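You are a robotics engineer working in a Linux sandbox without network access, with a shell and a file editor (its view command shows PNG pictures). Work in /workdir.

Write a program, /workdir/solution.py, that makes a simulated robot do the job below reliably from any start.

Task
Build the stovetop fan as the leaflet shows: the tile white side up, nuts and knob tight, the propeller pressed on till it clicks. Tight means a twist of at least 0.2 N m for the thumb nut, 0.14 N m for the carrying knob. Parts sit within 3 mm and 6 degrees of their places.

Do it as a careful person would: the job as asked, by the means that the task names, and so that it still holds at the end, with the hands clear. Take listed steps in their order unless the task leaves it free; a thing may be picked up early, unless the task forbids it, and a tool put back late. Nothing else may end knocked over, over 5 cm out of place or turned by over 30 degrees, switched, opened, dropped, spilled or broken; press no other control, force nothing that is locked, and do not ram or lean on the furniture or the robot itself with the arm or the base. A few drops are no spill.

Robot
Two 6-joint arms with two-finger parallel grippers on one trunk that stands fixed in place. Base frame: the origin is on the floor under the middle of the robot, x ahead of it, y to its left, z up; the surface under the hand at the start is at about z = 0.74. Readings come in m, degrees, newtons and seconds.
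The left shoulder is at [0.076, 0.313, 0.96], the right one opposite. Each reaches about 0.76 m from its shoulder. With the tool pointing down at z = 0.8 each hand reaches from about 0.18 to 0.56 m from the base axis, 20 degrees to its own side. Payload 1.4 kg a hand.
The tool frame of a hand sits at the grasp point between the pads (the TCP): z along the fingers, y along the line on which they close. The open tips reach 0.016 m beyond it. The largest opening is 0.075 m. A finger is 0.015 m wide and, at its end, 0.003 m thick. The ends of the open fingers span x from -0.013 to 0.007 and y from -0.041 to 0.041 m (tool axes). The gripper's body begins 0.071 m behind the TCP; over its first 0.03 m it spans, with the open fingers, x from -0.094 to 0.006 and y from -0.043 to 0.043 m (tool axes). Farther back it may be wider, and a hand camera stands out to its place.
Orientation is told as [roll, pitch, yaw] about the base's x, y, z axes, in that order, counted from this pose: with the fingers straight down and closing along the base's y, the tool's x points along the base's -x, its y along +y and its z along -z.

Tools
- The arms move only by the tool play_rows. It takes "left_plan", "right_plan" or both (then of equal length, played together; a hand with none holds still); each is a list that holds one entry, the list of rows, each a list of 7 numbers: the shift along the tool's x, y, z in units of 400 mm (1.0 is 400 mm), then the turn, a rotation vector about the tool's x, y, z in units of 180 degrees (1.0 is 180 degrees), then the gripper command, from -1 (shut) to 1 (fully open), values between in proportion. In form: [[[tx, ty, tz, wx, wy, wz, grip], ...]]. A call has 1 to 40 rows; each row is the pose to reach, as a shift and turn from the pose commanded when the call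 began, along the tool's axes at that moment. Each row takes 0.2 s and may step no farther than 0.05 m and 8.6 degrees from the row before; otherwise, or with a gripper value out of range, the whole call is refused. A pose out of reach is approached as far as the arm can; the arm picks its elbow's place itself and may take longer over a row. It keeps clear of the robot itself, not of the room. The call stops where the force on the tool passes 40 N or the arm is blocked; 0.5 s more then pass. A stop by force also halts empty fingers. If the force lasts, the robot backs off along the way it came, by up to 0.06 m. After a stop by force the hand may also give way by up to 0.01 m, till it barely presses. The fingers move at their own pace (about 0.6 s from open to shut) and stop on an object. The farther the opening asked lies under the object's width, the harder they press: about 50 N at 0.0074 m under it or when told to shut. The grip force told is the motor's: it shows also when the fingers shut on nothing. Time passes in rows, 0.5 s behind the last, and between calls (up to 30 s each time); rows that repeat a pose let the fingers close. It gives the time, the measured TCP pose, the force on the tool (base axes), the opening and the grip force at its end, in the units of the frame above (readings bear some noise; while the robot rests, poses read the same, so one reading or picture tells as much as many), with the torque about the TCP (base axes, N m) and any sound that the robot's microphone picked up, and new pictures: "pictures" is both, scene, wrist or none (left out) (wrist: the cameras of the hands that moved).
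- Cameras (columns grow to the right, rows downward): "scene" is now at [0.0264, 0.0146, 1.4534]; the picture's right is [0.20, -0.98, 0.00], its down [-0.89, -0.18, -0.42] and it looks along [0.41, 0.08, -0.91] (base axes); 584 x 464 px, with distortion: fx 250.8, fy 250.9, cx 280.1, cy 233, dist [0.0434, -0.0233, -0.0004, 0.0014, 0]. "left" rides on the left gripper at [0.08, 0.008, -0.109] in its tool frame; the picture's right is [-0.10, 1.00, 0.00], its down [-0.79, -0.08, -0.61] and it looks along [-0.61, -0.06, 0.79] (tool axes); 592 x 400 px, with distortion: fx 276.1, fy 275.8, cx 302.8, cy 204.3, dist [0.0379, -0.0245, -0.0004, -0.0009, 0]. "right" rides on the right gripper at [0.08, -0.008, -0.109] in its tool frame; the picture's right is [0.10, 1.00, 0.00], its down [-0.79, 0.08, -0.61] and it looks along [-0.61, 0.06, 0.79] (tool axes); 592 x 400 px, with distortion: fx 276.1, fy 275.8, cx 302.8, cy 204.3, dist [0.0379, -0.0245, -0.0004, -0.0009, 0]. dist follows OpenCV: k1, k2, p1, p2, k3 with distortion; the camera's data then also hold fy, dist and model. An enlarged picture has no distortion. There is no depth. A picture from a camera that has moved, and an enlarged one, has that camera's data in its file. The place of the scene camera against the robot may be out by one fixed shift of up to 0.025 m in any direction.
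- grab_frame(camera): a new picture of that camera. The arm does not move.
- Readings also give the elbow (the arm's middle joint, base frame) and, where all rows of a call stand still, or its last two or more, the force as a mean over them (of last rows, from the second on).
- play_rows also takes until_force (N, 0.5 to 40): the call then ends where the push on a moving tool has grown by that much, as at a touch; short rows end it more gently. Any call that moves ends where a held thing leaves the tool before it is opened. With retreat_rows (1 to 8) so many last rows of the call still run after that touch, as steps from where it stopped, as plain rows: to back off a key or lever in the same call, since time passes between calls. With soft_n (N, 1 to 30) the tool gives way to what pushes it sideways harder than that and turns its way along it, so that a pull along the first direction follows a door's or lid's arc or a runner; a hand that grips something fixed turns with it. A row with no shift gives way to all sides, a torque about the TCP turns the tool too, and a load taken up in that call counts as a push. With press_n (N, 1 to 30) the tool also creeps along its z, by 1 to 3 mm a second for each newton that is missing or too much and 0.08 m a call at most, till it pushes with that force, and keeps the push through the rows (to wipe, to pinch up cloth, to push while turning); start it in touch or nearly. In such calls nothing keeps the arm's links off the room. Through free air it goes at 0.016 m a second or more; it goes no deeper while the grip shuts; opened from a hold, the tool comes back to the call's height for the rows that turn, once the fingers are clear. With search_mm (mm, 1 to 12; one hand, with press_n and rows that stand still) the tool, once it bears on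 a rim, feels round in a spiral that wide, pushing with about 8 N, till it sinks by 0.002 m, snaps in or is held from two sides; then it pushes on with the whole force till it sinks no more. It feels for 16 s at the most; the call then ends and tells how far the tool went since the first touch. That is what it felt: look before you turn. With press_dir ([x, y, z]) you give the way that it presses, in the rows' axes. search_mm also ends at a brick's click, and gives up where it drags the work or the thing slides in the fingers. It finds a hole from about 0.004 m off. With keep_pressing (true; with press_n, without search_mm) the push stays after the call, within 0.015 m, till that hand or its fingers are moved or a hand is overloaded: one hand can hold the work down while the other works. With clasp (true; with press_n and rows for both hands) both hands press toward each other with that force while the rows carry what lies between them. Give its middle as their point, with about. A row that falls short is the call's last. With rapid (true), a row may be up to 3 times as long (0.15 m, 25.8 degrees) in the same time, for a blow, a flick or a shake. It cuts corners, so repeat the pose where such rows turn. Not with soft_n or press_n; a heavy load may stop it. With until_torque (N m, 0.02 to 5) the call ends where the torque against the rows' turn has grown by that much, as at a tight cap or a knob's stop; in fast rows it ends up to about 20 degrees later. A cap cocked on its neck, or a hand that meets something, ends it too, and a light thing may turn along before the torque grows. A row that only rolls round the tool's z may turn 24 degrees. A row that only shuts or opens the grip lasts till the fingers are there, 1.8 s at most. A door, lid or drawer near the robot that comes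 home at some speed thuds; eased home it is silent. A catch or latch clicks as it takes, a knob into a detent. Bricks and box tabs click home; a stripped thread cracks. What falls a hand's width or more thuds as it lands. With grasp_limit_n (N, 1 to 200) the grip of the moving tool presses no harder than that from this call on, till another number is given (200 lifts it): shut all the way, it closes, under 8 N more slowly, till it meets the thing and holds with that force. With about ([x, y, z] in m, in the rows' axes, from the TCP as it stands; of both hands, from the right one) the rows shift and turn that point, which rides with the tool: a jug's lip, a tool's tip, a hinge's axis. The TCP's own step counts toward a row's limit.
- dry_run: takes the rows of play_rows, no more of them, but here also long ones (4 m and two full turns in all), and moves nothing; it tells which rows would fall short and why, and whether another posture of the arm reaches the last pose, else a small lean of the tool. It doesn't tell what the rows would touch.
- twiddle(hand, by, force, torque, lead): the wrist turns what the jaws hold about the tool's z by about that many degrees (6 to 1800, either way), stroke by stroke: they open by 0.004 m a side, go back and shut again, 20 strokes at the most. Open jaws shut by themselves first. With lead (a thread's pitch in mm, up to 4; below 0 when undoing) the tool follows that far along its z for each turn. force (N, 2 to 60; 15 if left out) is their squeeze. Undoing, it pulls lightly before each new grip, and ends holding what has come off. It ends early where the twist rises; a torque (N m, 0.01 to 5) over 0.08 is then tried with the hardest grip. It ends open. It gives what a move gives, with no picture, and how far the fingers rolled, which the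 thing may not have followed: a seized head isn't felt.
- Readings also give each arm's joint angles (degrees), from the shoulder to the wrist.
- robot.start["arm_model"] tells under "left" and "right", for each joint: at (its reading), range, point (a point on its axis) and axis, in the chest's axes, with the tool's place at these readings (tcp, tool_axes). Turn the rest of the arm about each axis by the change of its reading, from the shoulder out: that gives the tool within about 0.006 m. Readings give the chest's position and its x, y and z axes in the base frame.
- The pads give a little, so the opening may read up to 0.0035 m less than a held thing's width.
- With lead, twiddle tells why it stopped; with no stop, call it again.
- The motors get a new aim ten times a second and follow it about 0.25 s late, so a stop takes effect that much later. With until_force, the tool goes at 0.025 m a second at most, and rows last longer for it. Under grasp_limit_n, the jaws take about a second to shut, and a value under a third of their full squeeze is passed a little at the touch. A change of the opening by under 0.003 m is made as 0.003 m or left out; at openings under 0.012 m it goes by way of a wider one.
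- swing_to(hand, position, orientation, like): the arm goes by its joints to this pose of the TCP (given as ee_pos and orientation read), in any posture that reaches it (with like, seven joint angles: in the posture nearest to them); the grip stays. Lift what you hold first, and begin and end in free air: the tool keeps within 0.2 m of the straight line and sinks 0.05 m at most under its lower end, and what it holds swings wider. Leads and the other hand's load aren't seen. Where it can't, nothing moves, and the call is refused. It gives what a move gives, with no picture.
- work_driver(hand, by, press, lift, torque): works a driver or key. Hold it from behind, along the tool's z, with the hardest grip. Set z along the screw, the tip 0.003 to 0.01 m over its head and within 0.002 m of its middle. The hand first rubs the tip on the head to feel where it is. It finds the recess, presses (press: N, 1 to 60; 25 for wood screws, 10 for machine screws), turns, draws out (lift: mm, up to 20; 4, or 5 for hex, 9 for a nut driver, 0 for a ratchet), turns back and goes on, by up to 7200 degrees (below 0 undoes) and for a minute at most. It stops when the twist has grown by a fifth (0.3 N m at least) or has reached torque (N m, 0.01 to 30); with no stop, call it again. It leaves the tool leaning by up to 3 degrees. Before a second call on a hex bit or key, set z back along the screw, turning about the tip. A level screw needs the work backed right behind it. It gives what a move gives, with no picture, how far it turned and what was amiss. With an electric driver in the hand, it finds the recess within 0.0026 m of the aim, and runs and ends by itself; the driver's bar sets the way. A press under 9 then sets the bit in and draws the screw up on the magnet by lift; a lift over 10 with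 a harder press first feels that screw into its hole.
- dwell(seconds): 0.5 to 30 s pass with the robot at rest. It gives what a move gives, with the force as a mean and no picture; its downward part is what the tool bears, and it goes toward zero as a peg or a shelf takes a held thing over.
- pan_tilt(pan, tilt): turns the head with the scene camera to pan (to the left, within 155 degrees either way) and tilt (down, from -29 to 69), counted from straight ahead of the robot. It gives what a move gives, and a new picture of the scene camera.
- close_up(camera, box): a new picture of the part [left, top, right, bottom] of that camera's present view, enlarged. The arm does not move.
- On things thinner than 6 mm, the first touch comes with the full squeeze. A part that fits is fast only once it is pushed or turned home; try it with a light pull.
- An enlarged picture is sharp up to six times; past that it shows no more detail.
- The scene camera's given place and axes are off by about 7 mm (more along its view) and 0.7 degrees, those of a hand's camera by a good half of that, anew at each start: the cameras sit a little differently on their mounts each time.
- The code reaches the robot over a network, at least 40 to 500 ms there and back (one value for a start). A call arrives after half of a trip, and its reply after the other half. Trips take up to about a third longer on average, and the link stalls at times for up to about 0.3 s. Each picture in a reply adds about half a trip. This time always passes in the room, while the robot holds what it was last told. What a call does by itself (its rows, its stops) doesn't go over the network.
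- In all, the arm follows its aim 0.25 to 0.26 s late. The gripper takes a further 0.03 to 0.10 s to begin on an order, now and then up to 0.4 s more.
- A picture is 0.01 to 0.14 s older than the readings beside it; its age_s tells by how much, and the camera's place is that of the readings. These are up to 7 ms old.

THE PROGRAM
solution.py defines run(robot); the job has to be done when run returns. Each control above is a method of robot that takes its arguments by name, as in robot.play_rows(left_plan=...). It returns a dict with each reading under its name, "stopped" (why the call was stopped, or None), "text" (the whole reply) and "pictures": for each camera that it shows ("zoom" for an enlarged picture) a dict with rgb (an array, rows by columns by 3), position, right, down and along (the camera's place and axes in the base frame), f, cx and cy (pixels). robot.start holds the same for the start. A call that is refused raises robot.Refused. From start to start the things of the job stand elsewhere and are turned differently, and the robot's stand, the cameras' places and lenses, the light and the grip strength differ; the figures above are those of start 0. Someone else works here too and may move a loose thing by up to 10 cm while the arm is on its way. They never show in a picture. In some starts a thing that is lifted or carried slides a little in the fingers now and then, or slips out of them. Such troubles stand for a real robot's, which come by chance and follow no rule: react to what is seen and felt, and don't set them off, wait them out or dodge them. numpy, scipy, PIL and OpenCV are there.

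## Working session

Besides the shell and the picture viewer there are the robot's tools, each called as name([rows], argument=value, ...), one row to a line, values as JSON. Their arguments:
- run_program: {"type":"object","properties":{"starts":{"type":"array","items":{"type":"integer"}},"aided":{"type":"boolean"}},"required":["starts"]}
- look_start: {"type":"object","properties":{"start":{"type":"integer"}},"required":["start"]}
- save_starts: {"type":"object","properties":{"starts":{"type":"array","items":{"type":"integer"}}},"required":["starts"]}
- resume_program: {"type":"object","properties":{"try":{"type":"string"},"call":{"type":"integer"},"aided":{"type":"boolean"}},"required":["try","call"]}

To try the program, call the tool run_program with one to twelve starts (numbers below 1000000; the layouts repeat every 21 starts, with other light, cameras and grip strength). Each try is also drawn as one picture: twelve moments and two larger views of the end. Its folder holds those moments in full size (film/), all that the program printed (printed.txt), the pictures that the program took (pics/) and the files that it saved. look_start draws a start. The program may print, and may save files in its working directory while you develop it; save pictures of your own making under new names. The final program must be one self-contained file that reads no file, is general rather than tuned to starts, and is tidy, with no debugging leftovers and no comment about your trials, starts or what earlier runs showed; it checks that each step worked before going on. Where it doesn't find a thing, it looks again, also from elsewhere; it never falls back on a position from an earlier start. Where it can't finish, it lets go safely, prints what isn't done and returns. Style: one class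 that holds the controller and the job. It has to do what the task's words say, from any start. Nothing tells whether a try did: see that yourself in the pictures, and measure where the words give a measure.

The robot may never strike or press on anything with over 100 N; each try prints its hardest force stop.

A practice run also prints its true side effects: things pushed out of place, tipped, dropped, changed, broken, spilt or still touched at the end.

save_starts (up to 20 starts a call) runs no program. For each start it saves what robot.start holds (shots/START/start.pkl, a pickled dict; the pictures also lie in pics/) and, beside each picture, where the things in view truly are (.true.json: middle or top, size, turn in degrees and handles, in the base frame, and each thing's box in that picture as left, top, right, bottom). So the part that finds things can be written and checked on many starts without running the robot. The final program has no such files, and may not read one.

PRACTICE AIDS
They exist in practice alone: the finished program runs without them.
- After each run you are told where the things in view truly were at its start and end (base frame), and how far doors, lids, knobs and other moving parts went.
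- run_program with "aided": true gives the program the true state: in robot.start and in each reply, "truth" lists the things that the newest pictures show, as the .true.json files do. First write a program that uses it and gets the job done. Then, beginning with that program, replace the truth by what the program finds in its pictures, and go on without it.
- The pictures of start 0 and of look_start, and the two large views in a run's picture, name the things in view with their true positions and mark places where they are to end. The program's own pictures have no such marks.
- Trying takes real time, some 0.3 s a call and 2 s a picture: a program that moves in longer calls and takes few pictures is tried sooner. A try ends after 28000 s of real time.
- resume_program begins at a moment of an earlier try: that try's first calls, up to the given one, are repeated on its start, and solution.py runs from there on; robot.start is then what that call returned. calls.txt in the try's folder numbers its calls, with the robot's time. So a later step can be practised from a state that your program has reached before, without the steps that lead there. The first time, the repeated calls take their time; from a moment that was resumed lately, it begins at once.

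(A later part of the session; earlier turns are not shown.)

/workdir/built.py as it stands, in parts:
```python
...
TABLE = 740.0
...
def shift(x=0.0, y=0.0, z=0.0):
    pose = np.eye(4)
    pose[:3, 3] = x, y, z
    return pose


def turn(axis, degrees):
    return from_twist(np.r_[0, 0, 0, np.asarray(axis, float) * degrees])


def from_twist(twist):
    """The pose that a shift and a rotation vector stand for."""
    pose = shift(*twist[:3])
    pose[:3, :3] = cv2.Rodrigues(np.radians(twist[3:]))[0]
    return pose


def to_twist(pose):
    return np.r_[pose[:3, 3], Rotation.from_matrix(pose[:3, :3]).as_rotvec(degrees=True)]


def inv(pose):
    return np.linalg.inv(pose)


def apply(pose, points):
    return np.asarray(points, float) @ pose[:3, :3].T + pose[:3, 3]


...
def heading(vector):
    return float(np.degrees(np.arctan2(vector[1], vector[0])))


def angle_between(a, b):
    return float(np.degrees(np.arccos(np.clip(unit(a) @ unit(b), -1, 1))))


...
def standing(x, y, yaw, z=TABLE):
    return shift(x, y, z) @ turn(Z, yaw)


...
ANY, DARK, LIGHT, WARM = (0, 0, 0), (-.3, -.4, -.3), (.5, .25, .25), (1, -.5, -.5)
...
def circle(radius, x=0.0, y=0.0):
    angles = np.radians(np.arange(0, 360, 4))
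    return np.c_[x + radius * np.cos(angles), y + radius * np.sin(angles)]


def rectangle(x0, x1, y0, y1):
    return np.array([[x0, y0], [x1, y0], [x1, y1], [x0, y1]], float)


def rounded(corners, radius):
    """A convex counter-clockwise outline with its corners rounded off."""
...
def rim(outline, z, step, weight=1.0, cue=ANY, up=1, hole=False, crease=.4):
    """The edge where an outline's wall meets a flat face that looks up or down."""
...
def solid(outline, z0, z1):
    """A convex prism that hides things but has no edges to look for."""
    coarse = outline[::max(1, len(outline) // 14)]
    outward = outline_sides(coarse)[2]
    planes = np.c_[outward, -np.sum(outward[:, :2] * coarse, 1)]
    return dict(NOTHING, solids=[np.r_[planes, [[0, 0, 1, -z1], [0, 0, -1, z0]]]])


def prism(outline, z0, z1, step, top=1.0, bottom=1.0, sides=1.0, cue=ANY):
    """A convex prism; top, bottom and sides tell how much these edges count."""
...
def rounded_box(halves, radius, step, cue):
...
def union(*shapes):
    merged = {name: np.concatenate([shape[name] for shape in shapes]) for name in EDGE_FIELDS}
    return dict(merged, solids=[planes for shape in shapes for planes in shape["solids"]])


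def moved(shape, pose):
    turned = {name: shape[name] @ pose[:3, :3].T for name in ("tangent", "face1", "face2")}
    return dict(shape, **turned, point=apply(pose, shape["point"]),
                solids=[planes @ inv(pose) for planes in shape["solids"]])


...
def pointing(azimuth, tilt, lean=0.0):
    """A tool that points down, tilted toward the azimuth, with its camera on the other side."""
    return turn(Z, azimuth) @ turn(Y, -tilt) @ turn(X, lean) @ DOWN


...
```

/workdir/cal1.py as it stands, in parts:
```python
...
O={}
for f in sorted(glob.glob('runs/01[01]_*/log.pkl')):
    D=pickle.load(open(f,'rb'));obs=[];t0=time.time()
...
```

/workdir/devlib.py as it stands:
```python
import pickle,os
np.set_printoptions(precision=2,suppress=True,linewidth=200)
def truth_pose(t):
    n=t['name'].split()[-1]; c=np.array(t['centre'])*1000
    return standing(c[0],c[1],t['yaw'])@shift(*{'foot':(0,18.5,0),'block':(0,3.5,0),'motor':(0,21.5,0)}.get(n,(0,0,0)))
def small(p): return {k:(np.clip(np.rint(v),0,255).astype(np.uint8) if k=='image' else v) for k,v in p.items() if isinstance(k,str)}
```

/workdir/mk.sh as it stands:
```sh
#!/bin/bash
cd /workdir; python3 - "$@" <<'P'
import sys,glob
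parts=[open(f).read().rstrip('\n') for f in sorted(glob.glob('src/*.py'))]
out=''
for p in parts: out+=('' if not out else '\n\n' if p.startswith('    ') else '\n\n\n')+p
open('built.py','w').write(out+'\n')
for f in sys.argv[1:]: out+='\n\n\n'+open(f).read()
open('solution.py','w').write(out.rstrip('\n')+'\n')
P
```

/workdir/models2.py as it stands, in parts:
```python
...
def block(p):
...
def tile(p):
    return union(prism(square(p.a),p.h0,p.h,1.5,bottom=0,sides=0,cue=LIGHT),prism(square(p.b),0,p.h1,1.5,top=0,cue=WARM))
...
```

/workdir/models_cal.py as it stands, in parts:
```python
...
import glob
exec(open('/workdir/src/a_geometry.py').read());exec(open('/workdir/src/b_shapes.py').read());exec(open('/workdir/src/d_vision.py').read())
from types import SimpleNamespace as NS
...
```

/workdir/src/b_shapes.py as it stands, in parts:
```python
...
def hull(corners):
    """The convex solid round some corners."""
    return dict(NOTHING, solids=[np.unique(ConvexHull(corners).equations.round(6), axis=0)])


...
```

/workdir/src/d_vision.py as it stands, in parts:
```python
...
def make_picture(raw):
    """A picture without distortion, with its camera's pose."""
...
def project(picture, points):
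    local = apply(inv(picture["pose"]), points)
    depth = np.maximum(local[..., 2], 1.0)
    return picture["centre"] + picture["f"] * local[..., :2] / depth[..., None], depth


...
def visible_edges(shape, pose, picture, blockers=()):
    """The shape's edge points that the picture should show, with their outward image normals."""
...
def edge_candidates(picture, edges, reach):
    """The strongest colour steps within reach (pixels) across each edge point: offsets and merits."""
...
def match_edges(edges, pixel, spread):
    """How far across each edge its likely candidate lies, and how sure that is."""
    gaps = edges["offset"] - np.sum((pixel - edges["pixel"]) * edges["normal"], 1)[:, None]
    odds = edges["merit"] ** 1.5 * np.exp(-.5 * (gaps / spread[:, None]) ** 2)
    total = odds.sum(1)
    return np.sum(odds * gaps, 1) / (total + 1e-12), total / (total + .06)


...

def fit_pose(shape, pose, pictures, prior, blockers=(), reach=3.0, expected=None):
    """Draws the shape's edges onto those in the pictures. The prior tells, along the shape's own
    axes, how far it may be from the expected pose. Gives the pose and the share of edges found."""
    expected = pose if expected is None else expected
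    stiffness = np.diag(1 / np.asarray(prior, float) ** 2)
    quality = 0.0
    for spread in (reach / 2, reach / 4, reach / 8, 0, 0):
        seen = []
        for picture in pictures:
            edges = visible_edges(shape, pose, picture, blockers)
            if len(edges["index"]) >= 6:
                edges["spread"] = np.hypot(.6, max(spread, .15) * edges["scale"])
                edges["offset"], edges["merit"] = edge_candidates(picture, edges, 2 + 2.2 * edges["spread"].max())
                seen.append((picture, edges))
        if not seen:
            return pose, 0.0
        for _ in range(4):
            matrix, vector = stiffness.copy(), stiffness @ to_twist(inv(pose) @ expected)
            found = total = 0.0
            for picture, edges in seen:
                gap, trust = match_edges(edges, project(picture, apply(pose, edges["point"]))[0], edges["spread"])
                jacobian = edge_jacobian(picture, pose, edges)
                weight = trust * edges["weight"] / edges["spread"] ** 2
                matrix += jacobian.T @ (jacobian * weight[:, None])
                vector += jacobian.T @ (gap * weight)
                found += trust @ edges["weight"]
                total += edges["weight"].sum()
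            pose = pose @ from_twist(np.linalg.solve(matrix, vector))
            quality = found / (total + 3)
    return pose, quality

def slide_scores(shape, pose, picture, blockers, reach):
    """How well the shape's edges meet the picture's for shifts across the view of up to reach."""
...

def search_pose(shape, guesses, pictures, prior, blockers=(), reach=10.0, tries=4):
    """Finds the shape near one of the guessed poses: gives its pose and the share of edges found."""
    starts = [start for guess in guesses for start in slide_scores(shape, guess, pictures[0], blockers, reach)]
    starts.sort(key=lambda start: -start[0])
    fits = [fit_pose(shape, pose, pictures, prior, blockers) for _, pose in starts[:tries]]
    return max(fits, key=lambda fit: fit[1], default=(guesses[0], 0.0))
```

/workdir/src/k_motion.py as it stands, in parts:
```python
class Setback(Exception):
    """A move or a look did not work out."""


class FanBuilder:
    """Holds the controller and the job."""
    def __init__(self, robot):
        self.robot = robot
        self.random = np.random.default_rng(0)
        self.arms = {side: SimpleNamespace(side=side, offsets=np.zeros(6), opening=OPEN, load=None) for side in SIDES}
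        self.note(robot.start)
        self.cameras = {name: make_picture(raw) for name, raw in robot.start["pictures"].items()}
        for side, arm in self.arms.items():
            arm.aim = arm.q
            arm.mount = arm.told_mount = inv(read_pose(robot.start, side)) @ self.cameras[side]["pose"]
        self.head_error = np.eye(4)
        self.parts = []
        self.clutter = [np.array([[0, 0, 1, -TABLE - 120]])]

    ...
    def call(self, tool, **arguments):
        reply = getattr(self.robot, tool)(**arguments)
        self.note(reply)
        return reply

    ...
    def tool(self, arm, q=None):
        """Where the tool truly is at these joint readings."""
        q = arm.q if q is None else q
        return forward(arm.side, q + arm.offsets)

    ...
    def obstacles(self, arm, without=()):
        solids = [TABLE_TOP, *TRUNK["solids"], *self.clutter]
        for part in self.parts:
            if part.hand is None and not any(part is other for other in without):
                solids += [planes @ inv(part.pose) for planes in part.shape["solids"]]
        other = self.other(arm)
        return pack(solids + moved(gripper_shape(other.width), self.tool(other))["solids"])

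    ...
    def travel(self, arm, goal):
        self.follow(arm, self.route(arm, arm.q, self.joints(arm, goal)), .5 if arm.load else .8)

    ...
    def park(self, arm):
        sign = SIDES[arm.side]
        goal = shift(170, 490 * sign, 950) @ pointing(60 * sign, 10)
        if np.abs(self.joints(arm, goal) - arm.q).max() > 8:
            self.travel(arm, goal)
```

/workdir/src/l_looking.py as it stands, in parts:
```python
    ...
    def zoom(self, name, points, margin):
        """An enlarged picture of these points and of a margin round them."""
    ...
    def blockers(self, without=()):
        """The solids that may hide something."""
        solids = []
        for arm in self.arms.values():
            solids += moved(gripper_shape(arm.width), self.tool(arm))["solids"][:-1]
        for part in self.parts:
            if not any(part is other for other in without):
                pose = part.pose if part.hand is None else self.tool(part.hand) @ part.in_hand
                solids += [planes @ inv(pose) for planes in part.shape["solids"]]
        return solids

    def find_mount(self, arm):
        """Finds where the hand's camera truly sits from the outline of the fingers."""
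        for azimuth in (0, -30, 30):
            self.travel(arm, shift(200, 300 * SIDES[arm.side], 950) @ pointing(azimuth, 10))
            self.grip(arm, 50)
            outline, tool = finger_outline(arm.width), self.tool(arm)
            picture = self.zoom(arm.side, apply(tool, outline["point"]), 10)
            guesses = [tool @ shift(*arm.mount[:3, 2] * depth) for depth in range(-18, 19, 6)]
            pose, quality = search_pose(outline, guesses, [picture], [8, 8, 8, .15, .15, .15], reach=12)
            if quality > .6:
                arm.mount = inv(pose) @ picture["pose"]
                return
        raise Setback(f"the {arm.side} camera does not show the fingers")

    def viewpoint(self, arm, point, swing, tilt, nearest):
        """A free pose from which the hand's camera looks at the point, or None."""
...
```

View /workdir/tmp/m.png

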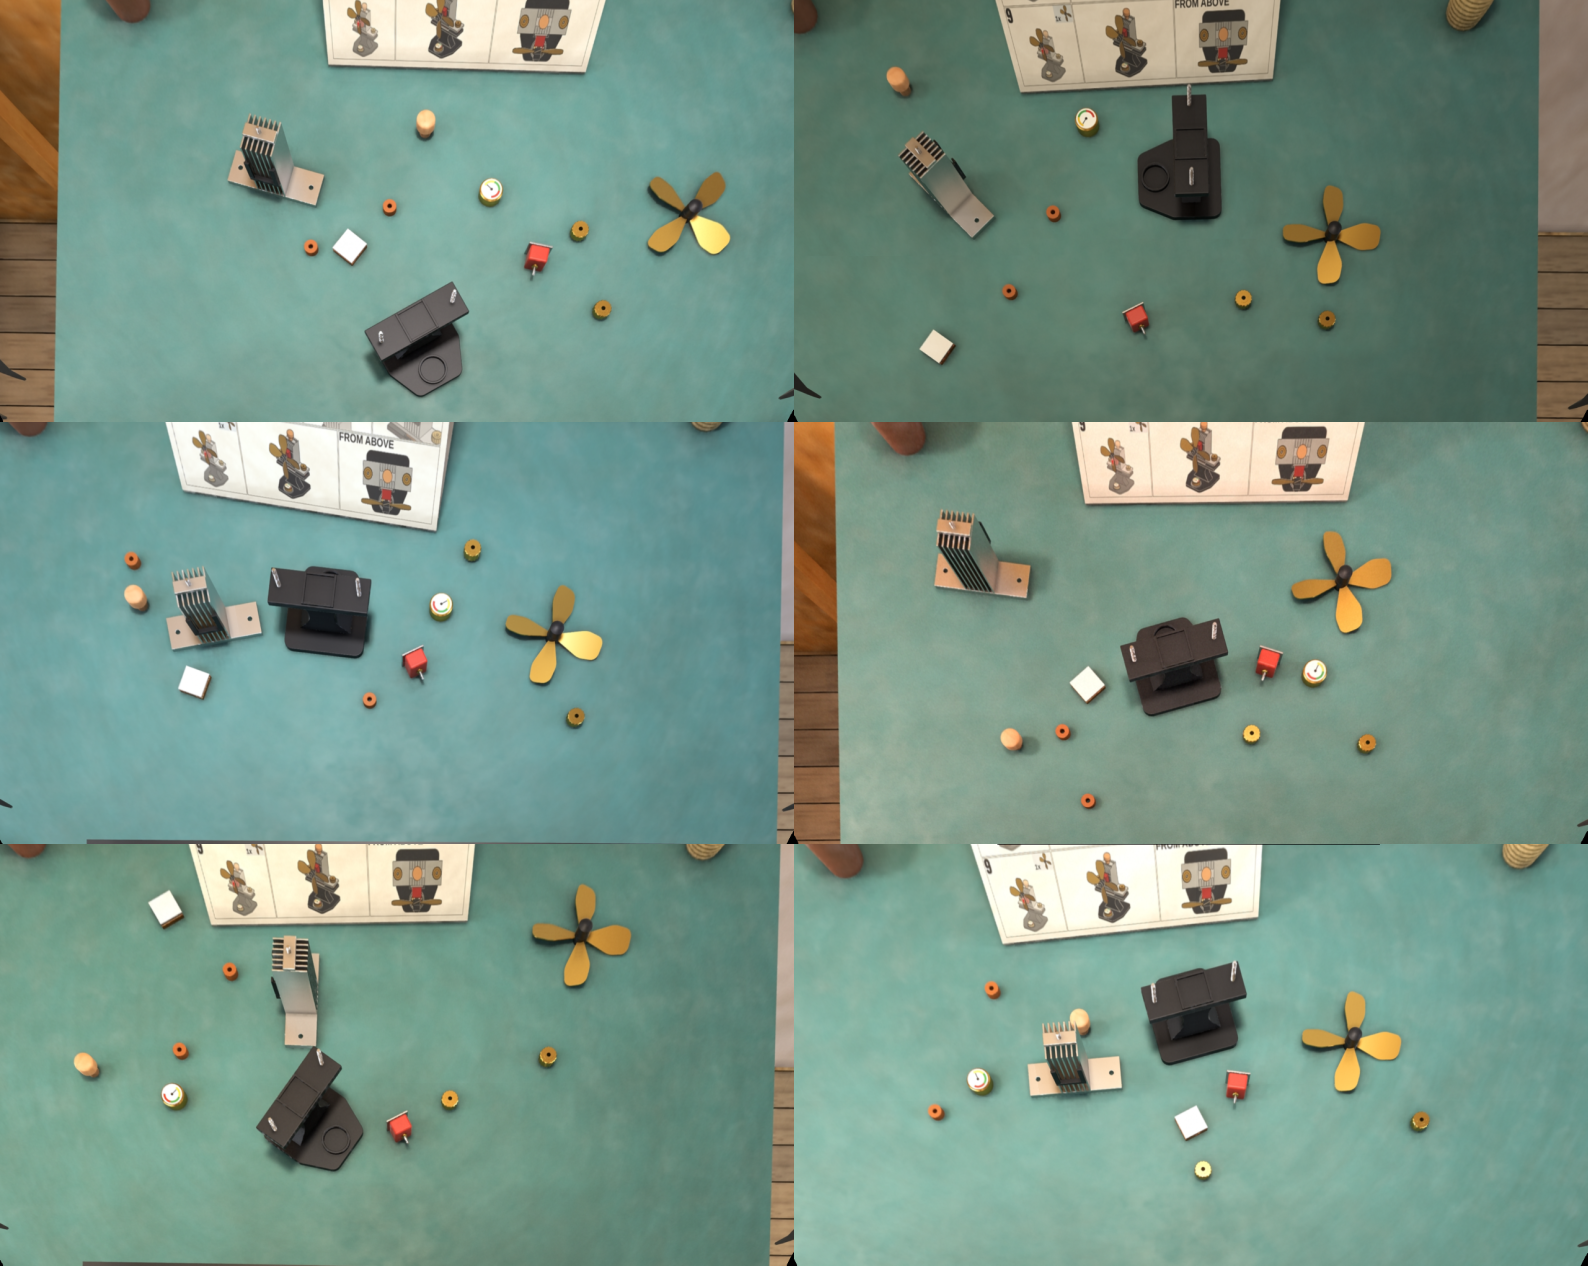

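```bash
cd /workdir; cat > src/c_parts.py <<'E'
# ---------------------------------------------------------------- the parts
# Each part's origin is on its underside; the front of the fan is -y.

def square(half):
    return rectangle(-half, half, -half, half)


def foot_shape():
    base = rounded([(64.9, 49.9), (-64.9, 49.9), (-64.9, -30), (-40, -86.8), (40, -86.8), (64.9, -30)], 14)
    return union(prism(base, 0, 7, 3, cue=DARK), solid(rectangle(-24, 24, -15, 15), 8, 66),
                 solid(rectangle(-38, 38, -15, 15), 8, 16), solid(rectangle(-36, 36, -15, 15), 56, 66),
                 prism(rectangle(-74.7, 74.7, -25.7, 25.7), 66.5, 73.2, 2.5, cue=DARK),
                 *[prism(circle(3, x), 73.2, 102, 1.5, top=0, bottom=0, cue=LIGHT) for x in (-60, 60)],
                 rim(square(24.2), 74.7, 3, .3), rim(square(21.1), 74.7, 3, .3, hole=True),
                 rim(circle(23.1, 0, -57.9), 11.1, 3, .3), rim(circle(20, 0, -57.9), 11.1, 3, .3, hole=True))


def block_shape():
    fins = [rim(rectangle(x - 1.2, x + 1.2, -25.9, 25.9), 87.7, 3, .5) for x in np.linspace(-22.7, 22.7, 7)]
    lips = [prism(rectangle(x - 3.7, x + 3.7, -32.7, -29.5), 39.4, 69, 2, bottom=0, cue=DARK) for x in (-19.7, 19.7)]
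    return union(prism(rectangle(-75, 75, -26, 26), 0, 6.2, 2.5, bottom=.3, sides=.3),
                 *[rim(circle(3.4, x), 6.2, 1.2, hole=True) for x in (-60, 60)],
                 prism(rectangle(-23.9, 23.9, -25.9, 25.9), 6.2, 87.4, 3, top=0, bottom=0, sides=.4), *fins,
                 prism(rectangle(-23.8, 23.8, -9, 9), 87.7, 91.4, 2, bottom=0, sides=0),
                 prism(circle(2.9), 91.4, 100, 1.5, top=0, bottom=0, sides=.4), *lips,
                 prism(rectangle(-23.4, 23.4, -32.7, -25.9), 36, 39.4, 2, cue=DARK))


def motor_shape():
    shaft = union(prism(circle(1.8), 29, 42.5, 1, top=.3, bottom=0, sides=.3), rim(circle(5), 29, 1, .5))
    return union(prism(rectangle(-18.8, 18.8, -2, 0), 1, 29, 1.2, top=.6, bottom=0, sides=.15),
                 moved(rounded_box([14.8, 12.1, 15], 2.5, 1.2, WARM), shift(0, -14.5, 15)),
                 moved(shaft, shift(z=15) @ turn(X, 90)))


def propeller_shape():
    side = np.c_[[10, 25, 40, 52, 64, 74, 78, 79.2], [5.5, 10.8, 16.5, 19.2, 17.9, 15.5, 10.1, 5]]
    blade = prism(np.r_[side * [1, -1], side[::-1]], -.5, .5, 3, sides=0, cue=WARM)
    blade = moved(dict(blade, crease=0 * blade["crease"]), shift(z=7.4) @ turn(X, 17.6))
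    return union(*[moved(blade, turn(Z, angle)) for angle in (0, 90, 180, 270)],
                 prism(circle(10.4), 0, 25.5, 1, top=0, bottom=.3, cue=DARK),
                 rim(circle(10.4), 25.5, 1, cue=DARK, crease=0), rim(circle(6.5), 29.3, 1, .5, cue=DARK, crease=0))


SHAPES = {
    "foot": foot_shape(),
    "block": block_shape(),
    "propeller": propeller_shape(),
    "motor": motor_shape(),
    "tile": union(prism(square(20.1), 9, 9.6, 1.5, bottom=0, sides=0, cue=LIGHT),
                  prism(square(19.8), 0, 6, 1.5, top=0, cue=WARM), solid(square(19), 6, 9)),
    "thermometer": union(prism(circle(18.85), 0, 13, 1.5, top=0, cue=WARM),
                         rim(circle(16.5), 14.1, 1.2, 2.5, cue=LIGHT)),
    "knob": union(prism(circle(9), 0, 13.5, 1, top=0, cue=WARM), prism(circle(14.9), 13.5, 25.1, 1, cue=WARM)),
    "nut": union(prism(circle(13.35), 4, 12.9, 1, cue=WARM), rim(circle(3.1), 14, .7, hole=True)),
    "spacer": union(prism(circle(10.95), .3, 9.5, .9, cue=WARM), rim(circle(3.45), 9.5, .9, hole=True)),
}
E
./mk.sh; cat > t.py <<'E'
from built import *; import pickle,glob,json
np.set_printoptions(precision=2,suppress=True,linewidth=200)
C={}
for f in sorted(glob.glob('runs/01[01]_*/log.pkl')):
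    D=pickle.load(open(f,'rb'));o=np.load(f.replace('log.pkl','ortho.npy')).astype(np.float32);L=np.log(o+10);L-=np.median(L[200:,200:-200].reshape(-1,3),0)
    F=np.dstack([L[...,0]-L[...,1],L[...,1]-L[...,2],L[...,1]]);m=(F[...,0]>.13).astype(np.uint8)
    n,lab,st,cen=cv2.connectedComponentsWithStats(m);xy=np.c_[880-cen[:,1],640-cen[:,0]];ok=np.flatnonzero(st[:,4]>200)
    T=D['truth']['things'] if isinstance(D['truth'],dict) else D['truth']
    for t in T:
        k=ok[np.argmin(np.linalg.norm(xy[ok]-np.array(t['centre'][:2])*1000,axis=1))];C.setdefault(t['name'].split()[-1],[]).append(np.r_[np.median(F[lab==k],0),st[k,4]/100,xy[k]-np.array(t['centre'][:2])*1000])
for k,v in C.items(): print(f'{k:12s}','min',np.min(v,0),'med',np.median(v,0),'max',np.max(v,0))
E
python3 t.py
```

```text
foot         min [ -0.02  -0.06  -1.33  80.7  -91.15 -15.69] med [  0.33  -0.04  -0.83 191.88  -8.43   0.08] max [   0.35   -0.01   -0.02 7034.9    95.57   16.97]
thermometer  min [  0.22   0.04   0.19  12.9  -22.69 -15.71] med [ 0.29  0.07  0.29 14.09 -9.44 -3.16] max [ 0.35  0.11  0.34 14.37 16.7   7.38]
tile         min [  0.18  -0.1    0.36  19.11 -27.89 -17.06] med [ 0.29 -0.05  0.46 19.95 -5.55 -5.57] max [ 0.35 -0.01  0.61 21.82 15.86  9.89]
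block        min [  0.33  -0.01  -0.12   5.28 -21.28 -33.7 ] med [ 0.36  0.05  0.05 98.96  8.36 -7.37] max [  0.41   0.14   0.14 109.19  57.76  11.75]
motor        min [  1.03   0.07  -0.57  14.42 -13.87 -18.37] med [ 1.07  0.08 -0.52 16.55  5.58  3.19] max [ 1.19  0.1  -0.39 17.44 26.37  9.29]
spacer       min [  0.74   0.38  -0.28   5.33 -27.56 -18.48] med [ 0.78  0.43 -0.2   5.65 -9.65 -4.02] max [ 0.81  0.48 -0.14  6.57 14.73  6.14]
nut          min [  0.26   0.23  -0.33   6.88 -27.47 -15.31] med [ 0.56  0.67 -0.12  7.5  -6.07  2.29] max [ 0.6   0.71  0.33  8.21 14.87 11.29]
knob         min [  0.37   0.06   0.05  10.88 -67.27 -19.21] med [ 0.48  0.25  0.17 12.43 -7.48 -0.72] max [  0.6    0.29   0.21 108.13  24.03  23.75]
propeller    min [  0.48   0.54  -0.23  86.77 -31.99 -19.35] med [  0.51   0.6   -0.11  90.65 -10.49  -2.29] max [ 0.55  0.66 -0.04 95.13  9.67  6.84]
```

```bash
cd /workdir; python3 - <<'E'
s=open('src/d_vision.py').read()
s=s.replace('''def fit_pose(shape, pose, pictures, prior, blockers=(), reach=3.0, expected=None):
    """Draws the shape's edges onto those in the pictures. The prior tells, along the shape's own
    axes, how far it may be from the expected pose. Gives the pose and the share of edges found."""
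    expected = pose if expected is None else expected
    stiffness = np.diag(1 / np.asarray(prior, float) ** 2)
''','''def leeway(spreads, frame=np.eye(4)):
    """The stiffness that holds a fit at its expected pose: the spreads tell how far a frame that
    rides on the shape may shift and turn along its own axes."""
    axes = frame[:3, :3].T
    lever = axes @ np.cross(np.eye(3), frame[:3, 3]).T * np.pi / 180
    scaled = np.block([[axes, lever], [np.zeros((3, 3)), axes]]) / np.asarray(spreads, float)[:, None]
    return scaled.T @ scaled


def fit_pose(shape, pose, pictures, stiffness, blockers=(), reach=3.0, expected=None):
    """Draws the shape's edges onto those in the pictures. Gives the pose and the share of edges found."""
    expected = pose if expected is None else expected
''')
s=s.replace("weight = trust * edges[\"weight\"] / edges[\"spread\"] ** 2","weight = .4 * trust * edges[\"weight\"] / edges[\"spread\"] ** 2")
i=s.index('def search_pose')
s=s[:i]+'''def search_pose(shape, guesses, pictures, stiffness, blockers=(), reach=10.0, tries=4, level=None):
    """Finds the shape near one of the guessed poses: gives its pose and the share of edges found.
    With a level, the shape is expected at that height."""
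    starts = [start for guess in guesses for start in slide_scores(shape, guess, pictures[0], blockers, reach)]
    starts.sort(key=lambda start: -start[0])
    fits = []
    for _, pose in starts[:tries]:
        if level is not None:
            ray = pose[:3, 3] - pictures[0]["pose"][:3, 3]
            pose = shift(*ray * (level - pose[2, 3]) / min(ray[2], -1)) @ pose
        fits.append(fit_pose(shape, pose, pictures, stiffness, blockers))
    return max(fits, key=lambda fit: fit[1], default=(guesses[0], 0.0))


# ---------------------------------------------------------------- the table seen from above

MAP_CORNER = np.array([880, 640])
MAP_POINTS = np.dstack([*(MAP_CORNER[:, None, None] - np.mgrid[:680, :1280]), np.full((680, 1280), TABLE + 10)])


def table_map(pictures):
    """The pictures as one map, a pixel a millimetre, of red over green, green over blue and
    brightness, each counted from the table's colour."""
    colours = np.zeros(MAP_POINTS.shape, np.float32)
    for picture in pictures:
        pixels = project(picture, MAP_POINTS)[0].astype(np.float32)
        inside = np.all((pixels > 1) & (pixels < picture["size"] - 2), 2)
        colours[inside] = cv2.remap(picture["image"], pixels, None, cv2.INTER_LINEAR)[inside]
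    logs = np.log(colours + 10)
    logs -= np.median(logs[200:, 200:-200], (0, 1))
    return np.dstack([logs[..., 0] - logs[..., 1], logs[..., 1] - logs[..., 2], logs[..., 1]])


def largest_patch(mask):
    """The convex outline, in pixels, of a mask's largest patch."""
    outlines = cv2.findContours(mask.astype(np.uint8), cv2.RETR_EXTERNAL, cv2.CHAIN_APPROX_SIMPLE)[0]
    return cv2.convexHull(max(outlines, key=cv2.contourArea))[:, 0] if outlines else np.zeros((1, 2), np.int32)


def colour_spots(chart, allowed, colour, spread, size, count):
    """The points of the map round which a patch of that size best shows the colour."""
    likeness = np.exp(-.5 * np.sum(((chart - colour) / spread) ** 2, 2)) * allowed * (chart[..., 0] > .12)
    score = cv2.GaussianBlur(likeness.astype(np.float32), (0, 0), size / 3)
    spots = []
    for _ in range(count):
        row, column = np.unravel_index(np.argmax(score), score.shape)
        if score[row, column] > .04:
            spots.append((MAP_POINTS[row, column], score[row, column]))
        cv2.circle(score, (int(column), int(row)), int(size), 0, -1)
    return spots


def map_pixels(points, eye):
    """Where points show on the map that is made from pictures taken at the eye."""
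    rays = points - eye
    flat = eye[:2] + rays[:, :2] * ((TABLE + 10 - eye[2]) / rays[:, 2:])
    return np.rint(MAP_CORNER - flat)[:, ::-1].astype(np.int32)
'''
open('src/d_vision.py','w').write(s)
s=open('src/c_parts.py').read()
i=s.index('SHAPES = {')
s=s[:i]+'''def kind(shape, colour, spread, size, middle, period, width, grip, floor, azimuths=None, pad=(0, 0, 11)):
    """A kind of part. It shows as a patch of that colour and size round its middle, and looks the
    same after a turn by its period (0: any turn). It is that wide where it is gripped, with the
    tool's point pad at its point grip, the finger tips above its floor, from one of the azimuths."""
    return SimpleNamespace(shape=shape, colour=colour, spread=spread, size=size, middle=np.array(middle, float),
                           period=period, width=width, grip=grip, floor=floor, azimuths=azimuths, pad=np.array(pad))


WHITE, BRASS = (.29, -.03, .5), (.52, .6, -.05)
KINDS = {
    "foot": kind(foot_shape(), (.33, -.04, -.85), (.15, .12, .3), 110, (0, -8, 40), 360,
                 51.4, (0, 0, 70), 50, (0, 180), (-4, 0, 3)),
    "propeller": kind(propeller_shape(), BRASS, (.15, .2, .45), 150, (0, 0, 8), 90, 20.8, (0, 0, 19), 13),
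    "block": kind(block_shape(), (.36, .07, .05), (.15, .15, .3), 100, (0, 0, 35), 360,
                  49.8, (0, 0, 79), 70, (0, 90, 180, 270), (-2, 0, 7)),
    "motor": kind(motor_shape(), (1.07, .08, -.5), (.25, .15, .4), 34, (0, -14, 20), 360,
                  30, (0, -17, 15), 4, (90,), (0, 0, 10)),
    "tile": kind(union(prism(square(20.1), 9, 9.6, 1.5, bottom=0, sides=0, cue=LIGHT),
                       prism(square(19.8), 0, 6, 1.5, top=0, cue=WARM), solid(square(19), 6, 9)),
                 WHITE, (.15, .12, .25), 40, (0, 0, 9), 90, 40, (0, 0, 7), 3, (0, 90, 180, 270)),
    "thermometer": kind(union(prism(circle(18.85), 0, 13, 1.5, top=0, cue=WARM),
                              rim(circle(16.5), 14.1, 1.2, 2.5, cue=LIGHT)),
                        WHITE, (.18, .18, .25), 34, (0, 0, 14), 0, 38, (0, 0, 10), 6),
    "knob": kind(union(prism(circle(9), 0, 13.5, 1, top=0, cue=WARM), prism(circle(14.9), 13.5, 25.1, 1, cue=WARM)),
                 (.5, .25, .15), (.13, .13, .3), 32, (0, 0, 21), 0, 30, (0, 0, 18), 12),
    "spacer": kind(union(prism(circle(10.95), .3, 9.5, .9, cue=WARM), rim(circle(3.45), 9.5, .9, hole=True)),
                   (.78, .43, -.2), (.13, .15, .3), 22, (0, 0, 7), 0, 22, (0, 0, 7), 2),
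    "nut": kind(union(prism(circle(13.35), 4, 12.9, 1, cue=WARM), rim(circle(3.1), 14, .7, hole=True)),
                BRASS, (.2, .27, .45), 27, (0, 0, 11), 0, 26.7, (0, 0, 8), 3),
}


def grasp(kind, azimuth, tilt):
    """The tool's pose in a part's frame when it grips the part."""
    pose = shift(*kind.grip) @ pointing(azimuth, tilt) @ shift(*-kind.pad)
    return shift(z=max(0, kind.floor - apply(pose, [7, 0, 16])[2])) @ pose
'''
open('src/c_parts.py','w').write(s)
s=open('src/l_looking.py').read()
s=s.replace("[8, 8, 8, .15, .15, .15]","leeway([8, 8, 8, .15, .15, .15])")
s+='''
    def survey(self):
        """Parks the arms and finds the loose parts and the leaflet with the scene camera."""
        for arm in self.arms.values():
            self.park(arm)
        corners = [[[x + dx, y + dy, TABLE] for dx in (0, 340) for dy in (0, 320)]
                   for x in (200, 540) for y in range(-640, 640, 320)]
        chart = table_map([self.zoom("scene", np.array(points), 8) for points in corners])
        eye = self.camera("scene")["pose"][:3, 3]
        allowed = cv2.fillConvexPoly(np.zeros(chart.shape[:2], np.uint8), largest_patch(chart[..., 0] < .1), 1)
        sheet = largest_patch((chart[..., 0] > .12) & (chart[..., 2] > .2) & (allowed > 0))
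        self.clutter = []
        if cv2.contourArea(sheet) > 100 ** 2:
            cv2.fillConvexPoly(allowed, sheet, 0)
            self.clutter = leaflet_solids(MAP_CORNER - sheet[:, ::-1])
        allowed = cv2.erode(allowed, np.ones((9, 9)))
        for part in self.parts:
            part.pose = part.pose if part.fitted else None
        for part in self.parts:
            if not part.fitted:
                part.pose = self.spot(part, chart, allowed, eye)
            if part.pose is not None:
                outline = cv2.convexHull(map_pixels(apply(part.pose, part.shape["point"]), eye))
                cover = cv2.fillConvexPoly(np.zeros_like(allowed), outline, 1)
                allowed[cv2.dilate(cover, np.ones((7, 7))) > 0] = 0

    def spot(self, part, chart, allowed, eye):
        """Tries the likeliest patches of the map for the part: gives its pose, or None."""
        kind, best = part.kind, (.42, None)
        for point, _ in colour_spots(chart, allowed, kind.colour, kind.spread, kind.size, 4):
            point = eye + (point - eye) * (TABLE + kind.middle[2] - eye[2]) / (point[2] - eye[2])
            picture = self.zoom("scene", point[None], kind.size + 20)
            guesses = [shift(*point) @ turn(Z, yaw) @ shift(*-kind.middle)
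                       for yaw in np.arange(0, max(kind.period, 1), 8 if kind.size > 50 else 12)]
            pose, quality = search_pose(part.shape, guesses, [picture], leeway([50, 50, self.head_doubt, .5, .5, 10]),
                                        self.blockers([part]), reach=8 + kind.size / 4, tries=8, level=TABLE)
            best = max(best, (quality, pose), key=lambda fit: fit[0])
            if quality > .66:
                break
        return best[1]

    def sight(self, part, name, reach, stiffness=None):
        """Looks at a part that stands on the table and notes its pose. Tells how well it showed."""
        picture = self.zoom(name, apply(part.pose, part.shape["point"]), reach + 3)
        stiffness = leeway([30, 30, 2.5, .7, .7, 10]) if stiffness is None else stiffness
        yaws = np.linspace(-1, 1, 2 * int(reach / 8) + 1) * reach / 3 if part.kind.period and reach >= 8 else [0]
        guesses = [part.pose @ turn(Z, yaw) for yaw in yaws]
        pose, quality = search_pose(part.shape, guesses, [picture], stiffness, self.blockers([part]), reach, 5,
                                    part.pose[2, 3])
        if quality > SEEN:
            part.pose = pose
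        return quality > SEEN

    def calibrate(self):
        """Looks at the foot with all cameras, and works out by how much the joint readings and the
        scene camera's given pose are off."""
        foot, place = self.foot, len(self.places)
        free = leeway([50, 50, 50, 5, 5, 10])
        if self.sight(foot, "scene", 15, leeway([50, 50, 50, 1, 1, 10])):
            self.views.append((place, None, self.cameras["scene"]["pose"], inv(self.camera("scene")["pose"]) @ foot.pose))
        self.places.append(foot.pose[:, :])
        self.adjust()
        for arm in self.arms.values():
            seen = 0
            for swing, tilt in ((0, 0), (-40, 0), (40, 0), (0, 25), (-30, 20), (30, 20)):
                pose = self.viewpoint(arm, apply(foot.pose, foot.kind.middle), swing, tilt, 240)
                if pose is None or seen >= (2 if place else 4):
                    continue
                self.travel(arm, pose)
                if self.sight(foot, arm.side, 12 if seen or place else 45, free):
                    self.views.append((place, arm, arm.q, inv(self.camera(arm.side)["pose"]) @ foot.pose))
                    self.adjust()
                    seen += 1
            self.park(arm)

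    def adjust(self):
        """Fits the joints' offsets, the scene camera's error and the foot's places to all views."""
        def unpack(values):
            self.arms["left"].offsets, self.arms["right"].offsets = values[:6], values[6:12]
            self.head_error = from_twist(values[12:18])
            return [standing(*place) for place in values[18:].reshape(-1, 3)]

        def misfit(values):
            places, misses = unpack(values), [values[:18] / DOUBTS]
            for place, arm, reading, seen in self.views:
                camera = reading @ self.head_error if arm is None else self.tool(arm, reading) @ arm.mount
                spread = [1.5, 1.5, 4, 1, 1, .4] if arm is None else [1, 1, 1, .35, .35, .3]
                misses.append(to_twist(inv(places[place]) @ camera @ seen) / spread)
            return np.concatenate(misses)

        guess = np.r_[np.zeros(18), np.ravel([[*pose[:2, 3], heading(pose[:3, 0])] for pose in self.places])]
        self.places = unpack(least_squares(misfit, guess, loss="soft_l1", f_scale=2).x)
        self.foot.pose, self.head_doubt = self.places[-1], 4
'''
s=s.replace('''            if not any(part is other for other in without):
                pose = part.pose if part.hand is None else self.tool(part.hand) @ part.in_hand
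''','''            if part.pose is not None and not any(part is other for other in without):
                pose = part.pose if part.hand is None else self.tool(part.hand) @ part.in_hand
''')
open('src/l_looking.py','w').write(s)
s=open('src/k_motion.py').read()
s=s.replace('''        self.head_error = np.eye(4)
        self.parts = []
''','''        self.head_error, self.head_doubt = np.eye(4), 20
        self.views, self.places = [], []
        self.parts = [SimpleNamespace(name=name, kind=kind, shape=kind.shape, pose=None, hand=None, fitted=False)
                      for name, kind in KINDS.items() for _ in range(2 if name in ("spacer", "nut") else 1)]
        self.foot = self.parts[0]
''').replace("if part.hand is None and not any","if part.pose is not None and part.hand is None and not any")
s=s.replace('class Setback','''SEEN = .45    # the share of a part's edges that must be found
DOUBTS = np.r_[np.tile([1.5, 1.5, 1.5, 2.5, 2.5, 4], 2), 15, 15, 15, .5, .5, .5]


class Setback''')
open('src/k_motion.py','w').write(s)
s=open('src/f_gripper.py').read()
s+='''

def leaflet_solids(outline):
    """The room that the leaflet takes, from its outline on the map: it leans back from its near edge."""
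    corners = [(x + back, y, TABLE + up) for x, y in outline for back, up in ((0, 0), (50, 350))]
    return hull(np.array(corners))["solids"]
'''
open('src/f_gripper.py','w').write(s)
E
cat >> devlib.py <<'E'
def draw(pic,shape,pose,blockers=(),g=.7,a=None):
    if a is None: a=np.ascontiguousarray((255*(np.clip(pic['image'][:,:,::-1],0,255)/255.)**g).astype(np.uint8))
    e=visible_edges(shape,pose,pic,blockers)
    if len(e['index']):
      e['spread']=np.hypot(.6,.15*e['scale']);e['offset'],e['merit']=edge_candidates(pic,e,4);gap,tr=match_edges(e,e['pixel'],e['spread'])
      for u,t in zip(e['pixel'],tr): cv2.circle(a,tuple(np.rint(u*16).astype(int)),12,(0,255,0) if t>.4 else (0,0,255),-1,cv2.LINE_AA,4)
    return a
class Spy:
    """wraps the robot: counts calls, logs"""
    def __init__(s,robot,n=0): s._r=robot;s.n=n;s.start=robot.start;s.Refused=robot.Refused;s.t=0;s.truth=None;s.log=open('log.txt','w',buffering=1)
    def __getattr__(s,name):
        f=getattr(s._r,name)
        def g(**k):
            s.n+=1;r=f(**k);s.t=r.get('time',s.t);s.last=r
            if r.get('truth'): s.truth=r['truth']
            if r.get('stopped') or name in('twiddle',) or 'press_n' in k or r.get('sound') or r.get('sounds'): L(name,{a:b for a,b in k.items() if 'plan' not in a},'->',' | '.join(l for l in r['text'].split('\n') if not l.startswith(('left_','right_','chest','head','time','left joints','right joints')))[:600])
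            return r
        return g
SPY=None
def L(*a):
    print(f'[{SPY.n} {SPY.t:.0f}s]',*a,file=SPY.log)
_search,_fit=search_pose,fit_pose
def named(shape): return next((n for n,k in KINDS.items() if k.shape is shape),'fan' if len(shape['point'])>300 else 'fing')
DEPTH=[0];FITS=[]
def record(shape,pictures,blockers,pose,q,guess):
    d=to_twist(inv(guess)@pose);L(f'  fit {named(shape)} q={q:.2f} at',pose[:3,3],f'yaw {heading(pose[:3,0]):.1f} tilt {angle_between(pose[:3,2],Z):.1f} d',d)
    os.makedirs('fits',exist_ok=True)
    for i,p in enumerate(pictures): cv2.imwrite(f'fits/{SPY.n:04d}_{named(shape)}{i}.jpg',draw(p,shape,pose,blockers),[1,88])
    FITS.append(dict(n=SPY.n,name=named(shape),pose=pose,q=q,blockers=blockers,guess=guess,pics=[dict(small(p),image=cv2.imencode('.png',small(p)['image'])[1]) for p in pictures]))
def search_pose(shape,guesses,pictures,stiffness,blockers=(),*a,**k):
    DEPTH[0]+=1;pose,q=_search(shape,guesses,pictures,stiffness,blockers,*a,**k);DEPTH[0]-=1
    record(shape,pictures,blockers,pose,q,guesses[len(guesses)//2]);return pose,q
def fit_pose(shape,pose0,pictures,stiffness,blockers=(),*a,**k):
    pose,q=_fit(shape,pose0,pictures,stiffness,blockers,*a,**k)
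    if not DEPTH[0]: record(shape,pictures,blockers,pose,q,pose0)
    return pose,q
def begin(robot,ck=None):
    global SPY
    SPY=Spy(robot)
    if ck is None: return FanBuilder(SPY)
    b=FanBuilder.__new__(FanBuilder);d=pickle.load(open('/workdir/runs/'+ck,'rb'));SPY.n=d.pop('_n');b.__dict__.update(d);b.robot=SPY
    for p in b.parts:
        p.kind=KINDS[p.name];p.shape=p.kind.shape
    return b
def save(b,name):
    d={k:v for k,v in b.__dict__.items() if k!='robot'};d['_n']=SPY.n;pickle.dump(d,open(f'{name}.pkl','wb'));L('checkpoint',name);print('ck',name,SPY.n,end='; ')
def guarded(f):
    def run(robot):
        import traceback
        try: f(robot)
        except Exception as e: L(traceback.format_exc());print('EXC',repr(e)[:200])
        pickle.dump(FITS,open('fits.pkl','wb'))
    return run
E
cat > dev_a.py <<'E'
@guarded
def run(robot):
    b=begin(robot)
    for arm in b.arms.values(): b.find_mount(arm)
    b.cameras['scene']=make_picture(b.call('pan_tilt',pan=0,tilt=55)['pictures']['scene'])
    b.survey();b.calibrate();b.survey()
    L([a.offsets for a in b.arms.values()],to_twist(b.head_error))
    for p in b.parts: L(p.name,None if p.pose is None else (p.pose[:3,3],round(heading(p.pose[:3,0]))))
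    save(b,'cal')
E
./mk.sh devlib.py dev_a.py; python3 -c "import solution"
```

```text
(no output)
```

run_program(starts=[1,5])

```text
start 1: the program ran to its end; ended at 130 s after 70 calls; force stops 0; side effects: none; picture: runs/012_start1/film.png
truly, at the start (base frame, m): fan foot middle [0.314, -0.025, 0.791], turned -60.0 degrees; round thermometer middle [0.57, -0.135, 0.747], turned -151.0 degrees; thermo tile middle [0.479, 0.093, 0.745], turned -38.0 degrees; finned block middle [0.587, 0.217, 0.79], turned -105.0 degrees; fan motor middle [0.453, -0.207, 0.755], turned -101.0 degrees; insulating spacer middle [0.545, 0.029, 0.745], turned 3.0 degrees; insulating spacer middle [0.477, 0.157, 0.745], turned 69.0 degrees; thumb nut middle [0.508, -0.279, 0.747], turned -176.0 degrees; thumb nut middle [0.381, -0.318, 0.747], turned 40.0 degrees; carrying knob middle [0.672, -0.027, 0.754], turned -23.0 degrees; propeller middle [0.539, -0.455, 0.755], turned 47.0 degrees
truly, at the end (base frame, m): fan foot middle [0.314, -0.025, 0.791], turned -60.0 degrees; round thermometer middle [0.57, -0.135, 0.747], turned -151.0 degrees; thermo tile middle [0.479, 0.093, 0.745], turned -38.0 degrees; finned block middle [0.587, 0.217, 0.79], turned -105.0 degrees; fan motor middle [0.453, -0.207, 0.755], turned -101.0 degrees; insulating spacer middle [0.545, 0.029, 0.745], turned 3.0 degrees; insulating spacer middle [0.477, 0.157, 0.745], turned 69.0 degrees; thumb nut middle [0.508, -0.279, 0.747], turned -176.0 degrees; thumb nut middle [0.381, -0.318, 0.747], turned 40.0 degrees; carrying knob middle [0.672, -0.027, 0.754], turned -23.0 degrees; propeller middle [0.539, -0.455, 0.755], turned 47.0 degrees
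ck cal 70;

start 5: the program ran to its end; ended at 100 s after 66 calls; force stops 0; side effects: none; picture: runs/012_start5/film.png
truly, at the start (base frame, m): fan foot middle [0.544, -0.114, 0.791], turned -98.0 degrees; round thermometer middle [0.675, -0.061, 0.747], turned -18.0 degrees; thermo tile middle [0.55, 0.313, 0.745], turned 97.0 degrees; finned block middle [0.736, 0.172, 0.79], turned -101.0 degrees; fan motor middle [0.513, -0.245, 0.755], turned -71.0 degrees; insulating spacer middle [0.465, 0.054, 0.745], turned 142.0 degrees; insulating spacer middle [0.393, 0.096, 0.745], turned -37.0 degrees; thumb nut middle [0.394, -0.095, 0.747], turned -74.0 degrees; thumb nut middle [0.696, -0.179, 0.747], turned -12.0 degrees; carrying knob middle [0.482, 0.348, 0.754], turned 44.0 degrees; propeller middle [0.536, -0.502, 0.755], turned 27.0 degrees
truly, at the end (base frame, m): fan foot middle [0.544, -0.114, 0.791], turned -98.0 degrees; round thermometer middle [0.675, -0.061, 0.747], turned -18.0 degrees; thermo tile middle [0.55, 0.313, 0.745], turned 97.0 degrees; finned block middle [0.736, 0.172, 0.79], turned -101.0 degrees; fan motor middle [0.513, -0.245, 0.755], turned -71.0 degrees; insulating spacer middle [0.465, 0.054, 0.745], turned 142.0 degrees; insulating spacer middle [0.393, 0.096, 0.745], turned -37.0 degrees; thumb nut middle [0.394, -0.095, 0.747], turned -74.0 degrees; thumb nut middle [0.696, -0.179, 0.747], turned -12.0 degrees; carrying knob middle [0.482, 0.348, 0.754], turned 44.0 degrees; propeller middle [0.536, -0.502, 0.755], turned 27.0 degrees
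ck cal 66;
```

```bash
cd /workdir; cut -c1-130 runs/012_start5/log.txt
```

```text
[3 4s]   fit fing q=0.91 at [207.65 296.19 947.78] yaw 179.9 tilt 169.5 d [-7.74 -3.78  5.74 -0.    0.03  0.01]
[6 8s]   fit fing q=0.85 at [ 199.54 -298.89  945.65] yaw 179.8 tilt 169.8 d [ 2.03  0.4   5.37 -0.07 -0.1   0.19]
[18 18s]   fit foot q=0.81 at [ 548.19 -113.03  730.92] yaw -97.5 tilt 0.6 d [  6.78 -10.45  -9.08   0.55   0.33  86.46]
[19 18s]   fit propeller q=0.88 at [ 518.33 -492.82  740.7 ] yaw 27.5 tilt 0.3 d [  1.99   3.12   0.7   -0.31  -0.01 -20.46]
[20 18s]   fit block q=0.77 at [723.75 175.99 731.41] yaw 79.2 tilt 0.7 d [-36.78 -44.5   -8.59  -0.48   0.65 -96.78]
[21 18s]   fit motor q=0.75 at [ 517.92 -234.    733.35] yaw -70.8 tilt 0.6 d [-16.36 -16.66  -6.65   0.08  -0.69 109.24]
[22 18s]   fit tile q=0.89 at [531.03 314.62 732.25] yaw 7.3 tilt 0.2 d [  5.28  -1.11  -7.75  -0.1   -0.18 -40.66]
[23 18s]   fit thermometer q=0.87 at [657.21 -56.61 737.19] yaw 0.1 tilt 0.3 d [ 3.62  2.06 -2.81 -0.01 -0.34  0.13]
[24 18s]   fit knob q=0.80 at [467.48 352.95 724.96] yaw -1.6 tilt 0.4 d [  7.93   7.32 -15.04   0.26  -0.34  -1.62]
[25 18s]   fit spacer q=0.88 at [451.93  57.38 725.75] yaw -1.6 tilt 0.1 d [  7.27   1.14 -14.25  -0.04  -0.1   -1.61]
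[26 18s]   fit spacer q=0.87 at [379.13  99.37 725.52] yaw 1.3 tilt 0.1 d [  5.77   1.96 -14.48  -0.05  -0.08   1.27]
[27 18s]   fit nut q=0.82 at [ 675.78 -172.51  739.29] yaw 0.9 tilt 0.1 d [-0.34  0.24 -0.71 -0.03  0.05  0.86]
[28 18s]   fit nut q=0.73 at [370.95 -89.85 747.73] yaw 4.4 tilt 0.2 d [-4.59  1.03  7.73  0.23  0.04  4.43]
[29 18s]   fit foot q=0.80 at [ 548.64 -113.03  730.43] yaw -97.5 tilt 0.6 d [-0.06  0.44 -0.49  0.05  0.02  0.04]
[31 37s]   fit foot q=0.80 at [ 566.05 -119.78  744.56] yaw -97.6 tilt 1.3 d [ 4.61 18.82  4.56  1.25  0.12 -0.07]
[33 42s]   fit foot q=0.71 at [ 555.56 -122.92  737.37] yaw -98.0 tilt 0.6 d [ 3.78 -2.26 -2.63 -0.48  0.26 -0.49]
[35 48s]   fit foot q=0.61 at [ 565.65 -114.12  742.14] yaw -97.5 tilt 0.2 d [-0.23  0.87  2.14  0.01 -0.19  0.39]
[37 52s]   fit foot q=0.73 at [ 566.28 -115.96  740.83] yaw -98.0 tilt 0.3 d [ 1.67  0.38  0.83 -0.07 -0.27 -0.13]
[40 64s]   fit foot q=0.68 at [ 562.57 -117.46  742.37] yaw -98.5 tilt 0.8 d [ 4.18 -2.93  2.37  0.35  0.77 -0.58]
[42 71s]   fit foot q=0.73 at [ 559.1  -114.07  739.88] yaw -99.0 tilt 1.1 d [-3.96 -3.49 -0.12  0.1   1.12 -0.7 ]
[44 77s]   fit foot q=0.79 at [ 561.53 -120.93  738.5 ] yaw -98.9 tilt 0.7 d [ 0.02  2.   -1.5  -0.47  0.45 -0.12]
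[46 82s]   fit foot q=0.66 at [ 560.66 -118.78  738.39] yaw -98.7 tilt 0.4 d [-1.57  0.24 -1.61 -0.13  0.34 -0.16]
[56 88s]   fit foot q=0.81 at [ 559.82 -120.42  739.63] yaw -98.1 tilt 0.7 d [ 14.19 -11.32  -0.37   0.58   0.43  85.87]
[57 88s]   fit propeller q=0.88 at [ 526.   -500.29  748.95] yaw 27.0 tilt 0.4 d [  2.54  10.78   8.95  -0.37  -0.03 -21.05]
[58 88s]   fit block q=0.77 at [738.3  166.76 740.65] yaw 78.6 tilt 0.8 d [-28.56 -42.43   0.65  -0.54   0.68 -97.4 ]
[59 88s]   fit motor q=0.75 at [ 528.59 -241.35  741.36] yaw -71.4 tilt 0.6 d [-11.02 -19.24   1.36   0.04  -0.66 108.58]
[60 88s]   fit tile q=0.89 at [547.25 307.57 740.99] yaw 6.7 tilt 0.3 d [ -1.59   0.49   0.99  -0.13  -0.25 -41.29]
[61 88s]   fit thermometer q=0.86 at [670.52 -65.28 744.82] yaw 0.3 tilt 0.5 d [-3.07  2.36  4.82 -0.   -0.46  0.35]
[62 88s]   fit knob q=0.79 at [482.01 344.91 737.2 ] yaw 0.2 tilt 0.5 d [ 0.53  1.23 -2.8   0.32 -0.44  0.15]
[63 88s]   fit spacer q=0.88 at [390.76  93.24 739.04] yaw 4.6 tilt 0.1 d [ 0.38 -0.15 -0.96  0.04 -0.14  4.61]
[64 88s]   fit spacer q=0.88 at [462.68  50.71 739.15] yaw 2.7 tilt 0.1 d [ 0.01 -0.51 -0.85 -0.05 -0.11  2.71]
[65 88s]   fit nut q=0.82 at [ 692.51 -182.9   741.67] yaw -4.6 tilt 0.1 d [-2.61  0.85  1.67  0.03 -0.09 -4.61]
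[66 88s]   fit nut q=0.74 at [390.   -97.42 740.39] yaw -2.0 tilt 0.2 d [-1.54  0.45  0.39  0.22  0.11 -2.03]
[66 88s] [array([-0.47,  0.46, -0.37,  0.83, -1.33, -1.02]), array([ 0.12, -0.09,  0.09,  0.76,  1.19, -0.65])] [  2.18 -14.47  -0
[66 88s] foot (array([ 559.82, -120.42,  739.63]), -98)
[66 88s] propeller (array([ 526.  , -500.29,  748.95]), 27)
[66 88s] block (array([738.3 , 166.76, 740.65]), 79)
[66 88s] motor (array([ 528.59, -241.35,  741.36]), -71)
[66 88s] tile (array([547.25, 307.57, 740.99]), 7)
[66 88s] thermometer (array([670.52, -65.28, 744.82]), 0)
[66 88s] knob (array([482.01, 344.91, 737.2 ]), 0)
[66 88s] spacer (array([390.76,  93.24, 739.04]), 5)
[66 88s] spacer (array([462.68,  50.71, 739.15]), 3)
[66 88s] nut (array([ 692.51, -182.9 ,  741.67]), -5)
[66 88s] nut (array([390.  , -97.42, 740.39]), -2)
[66 88s] checkpoint cal
```

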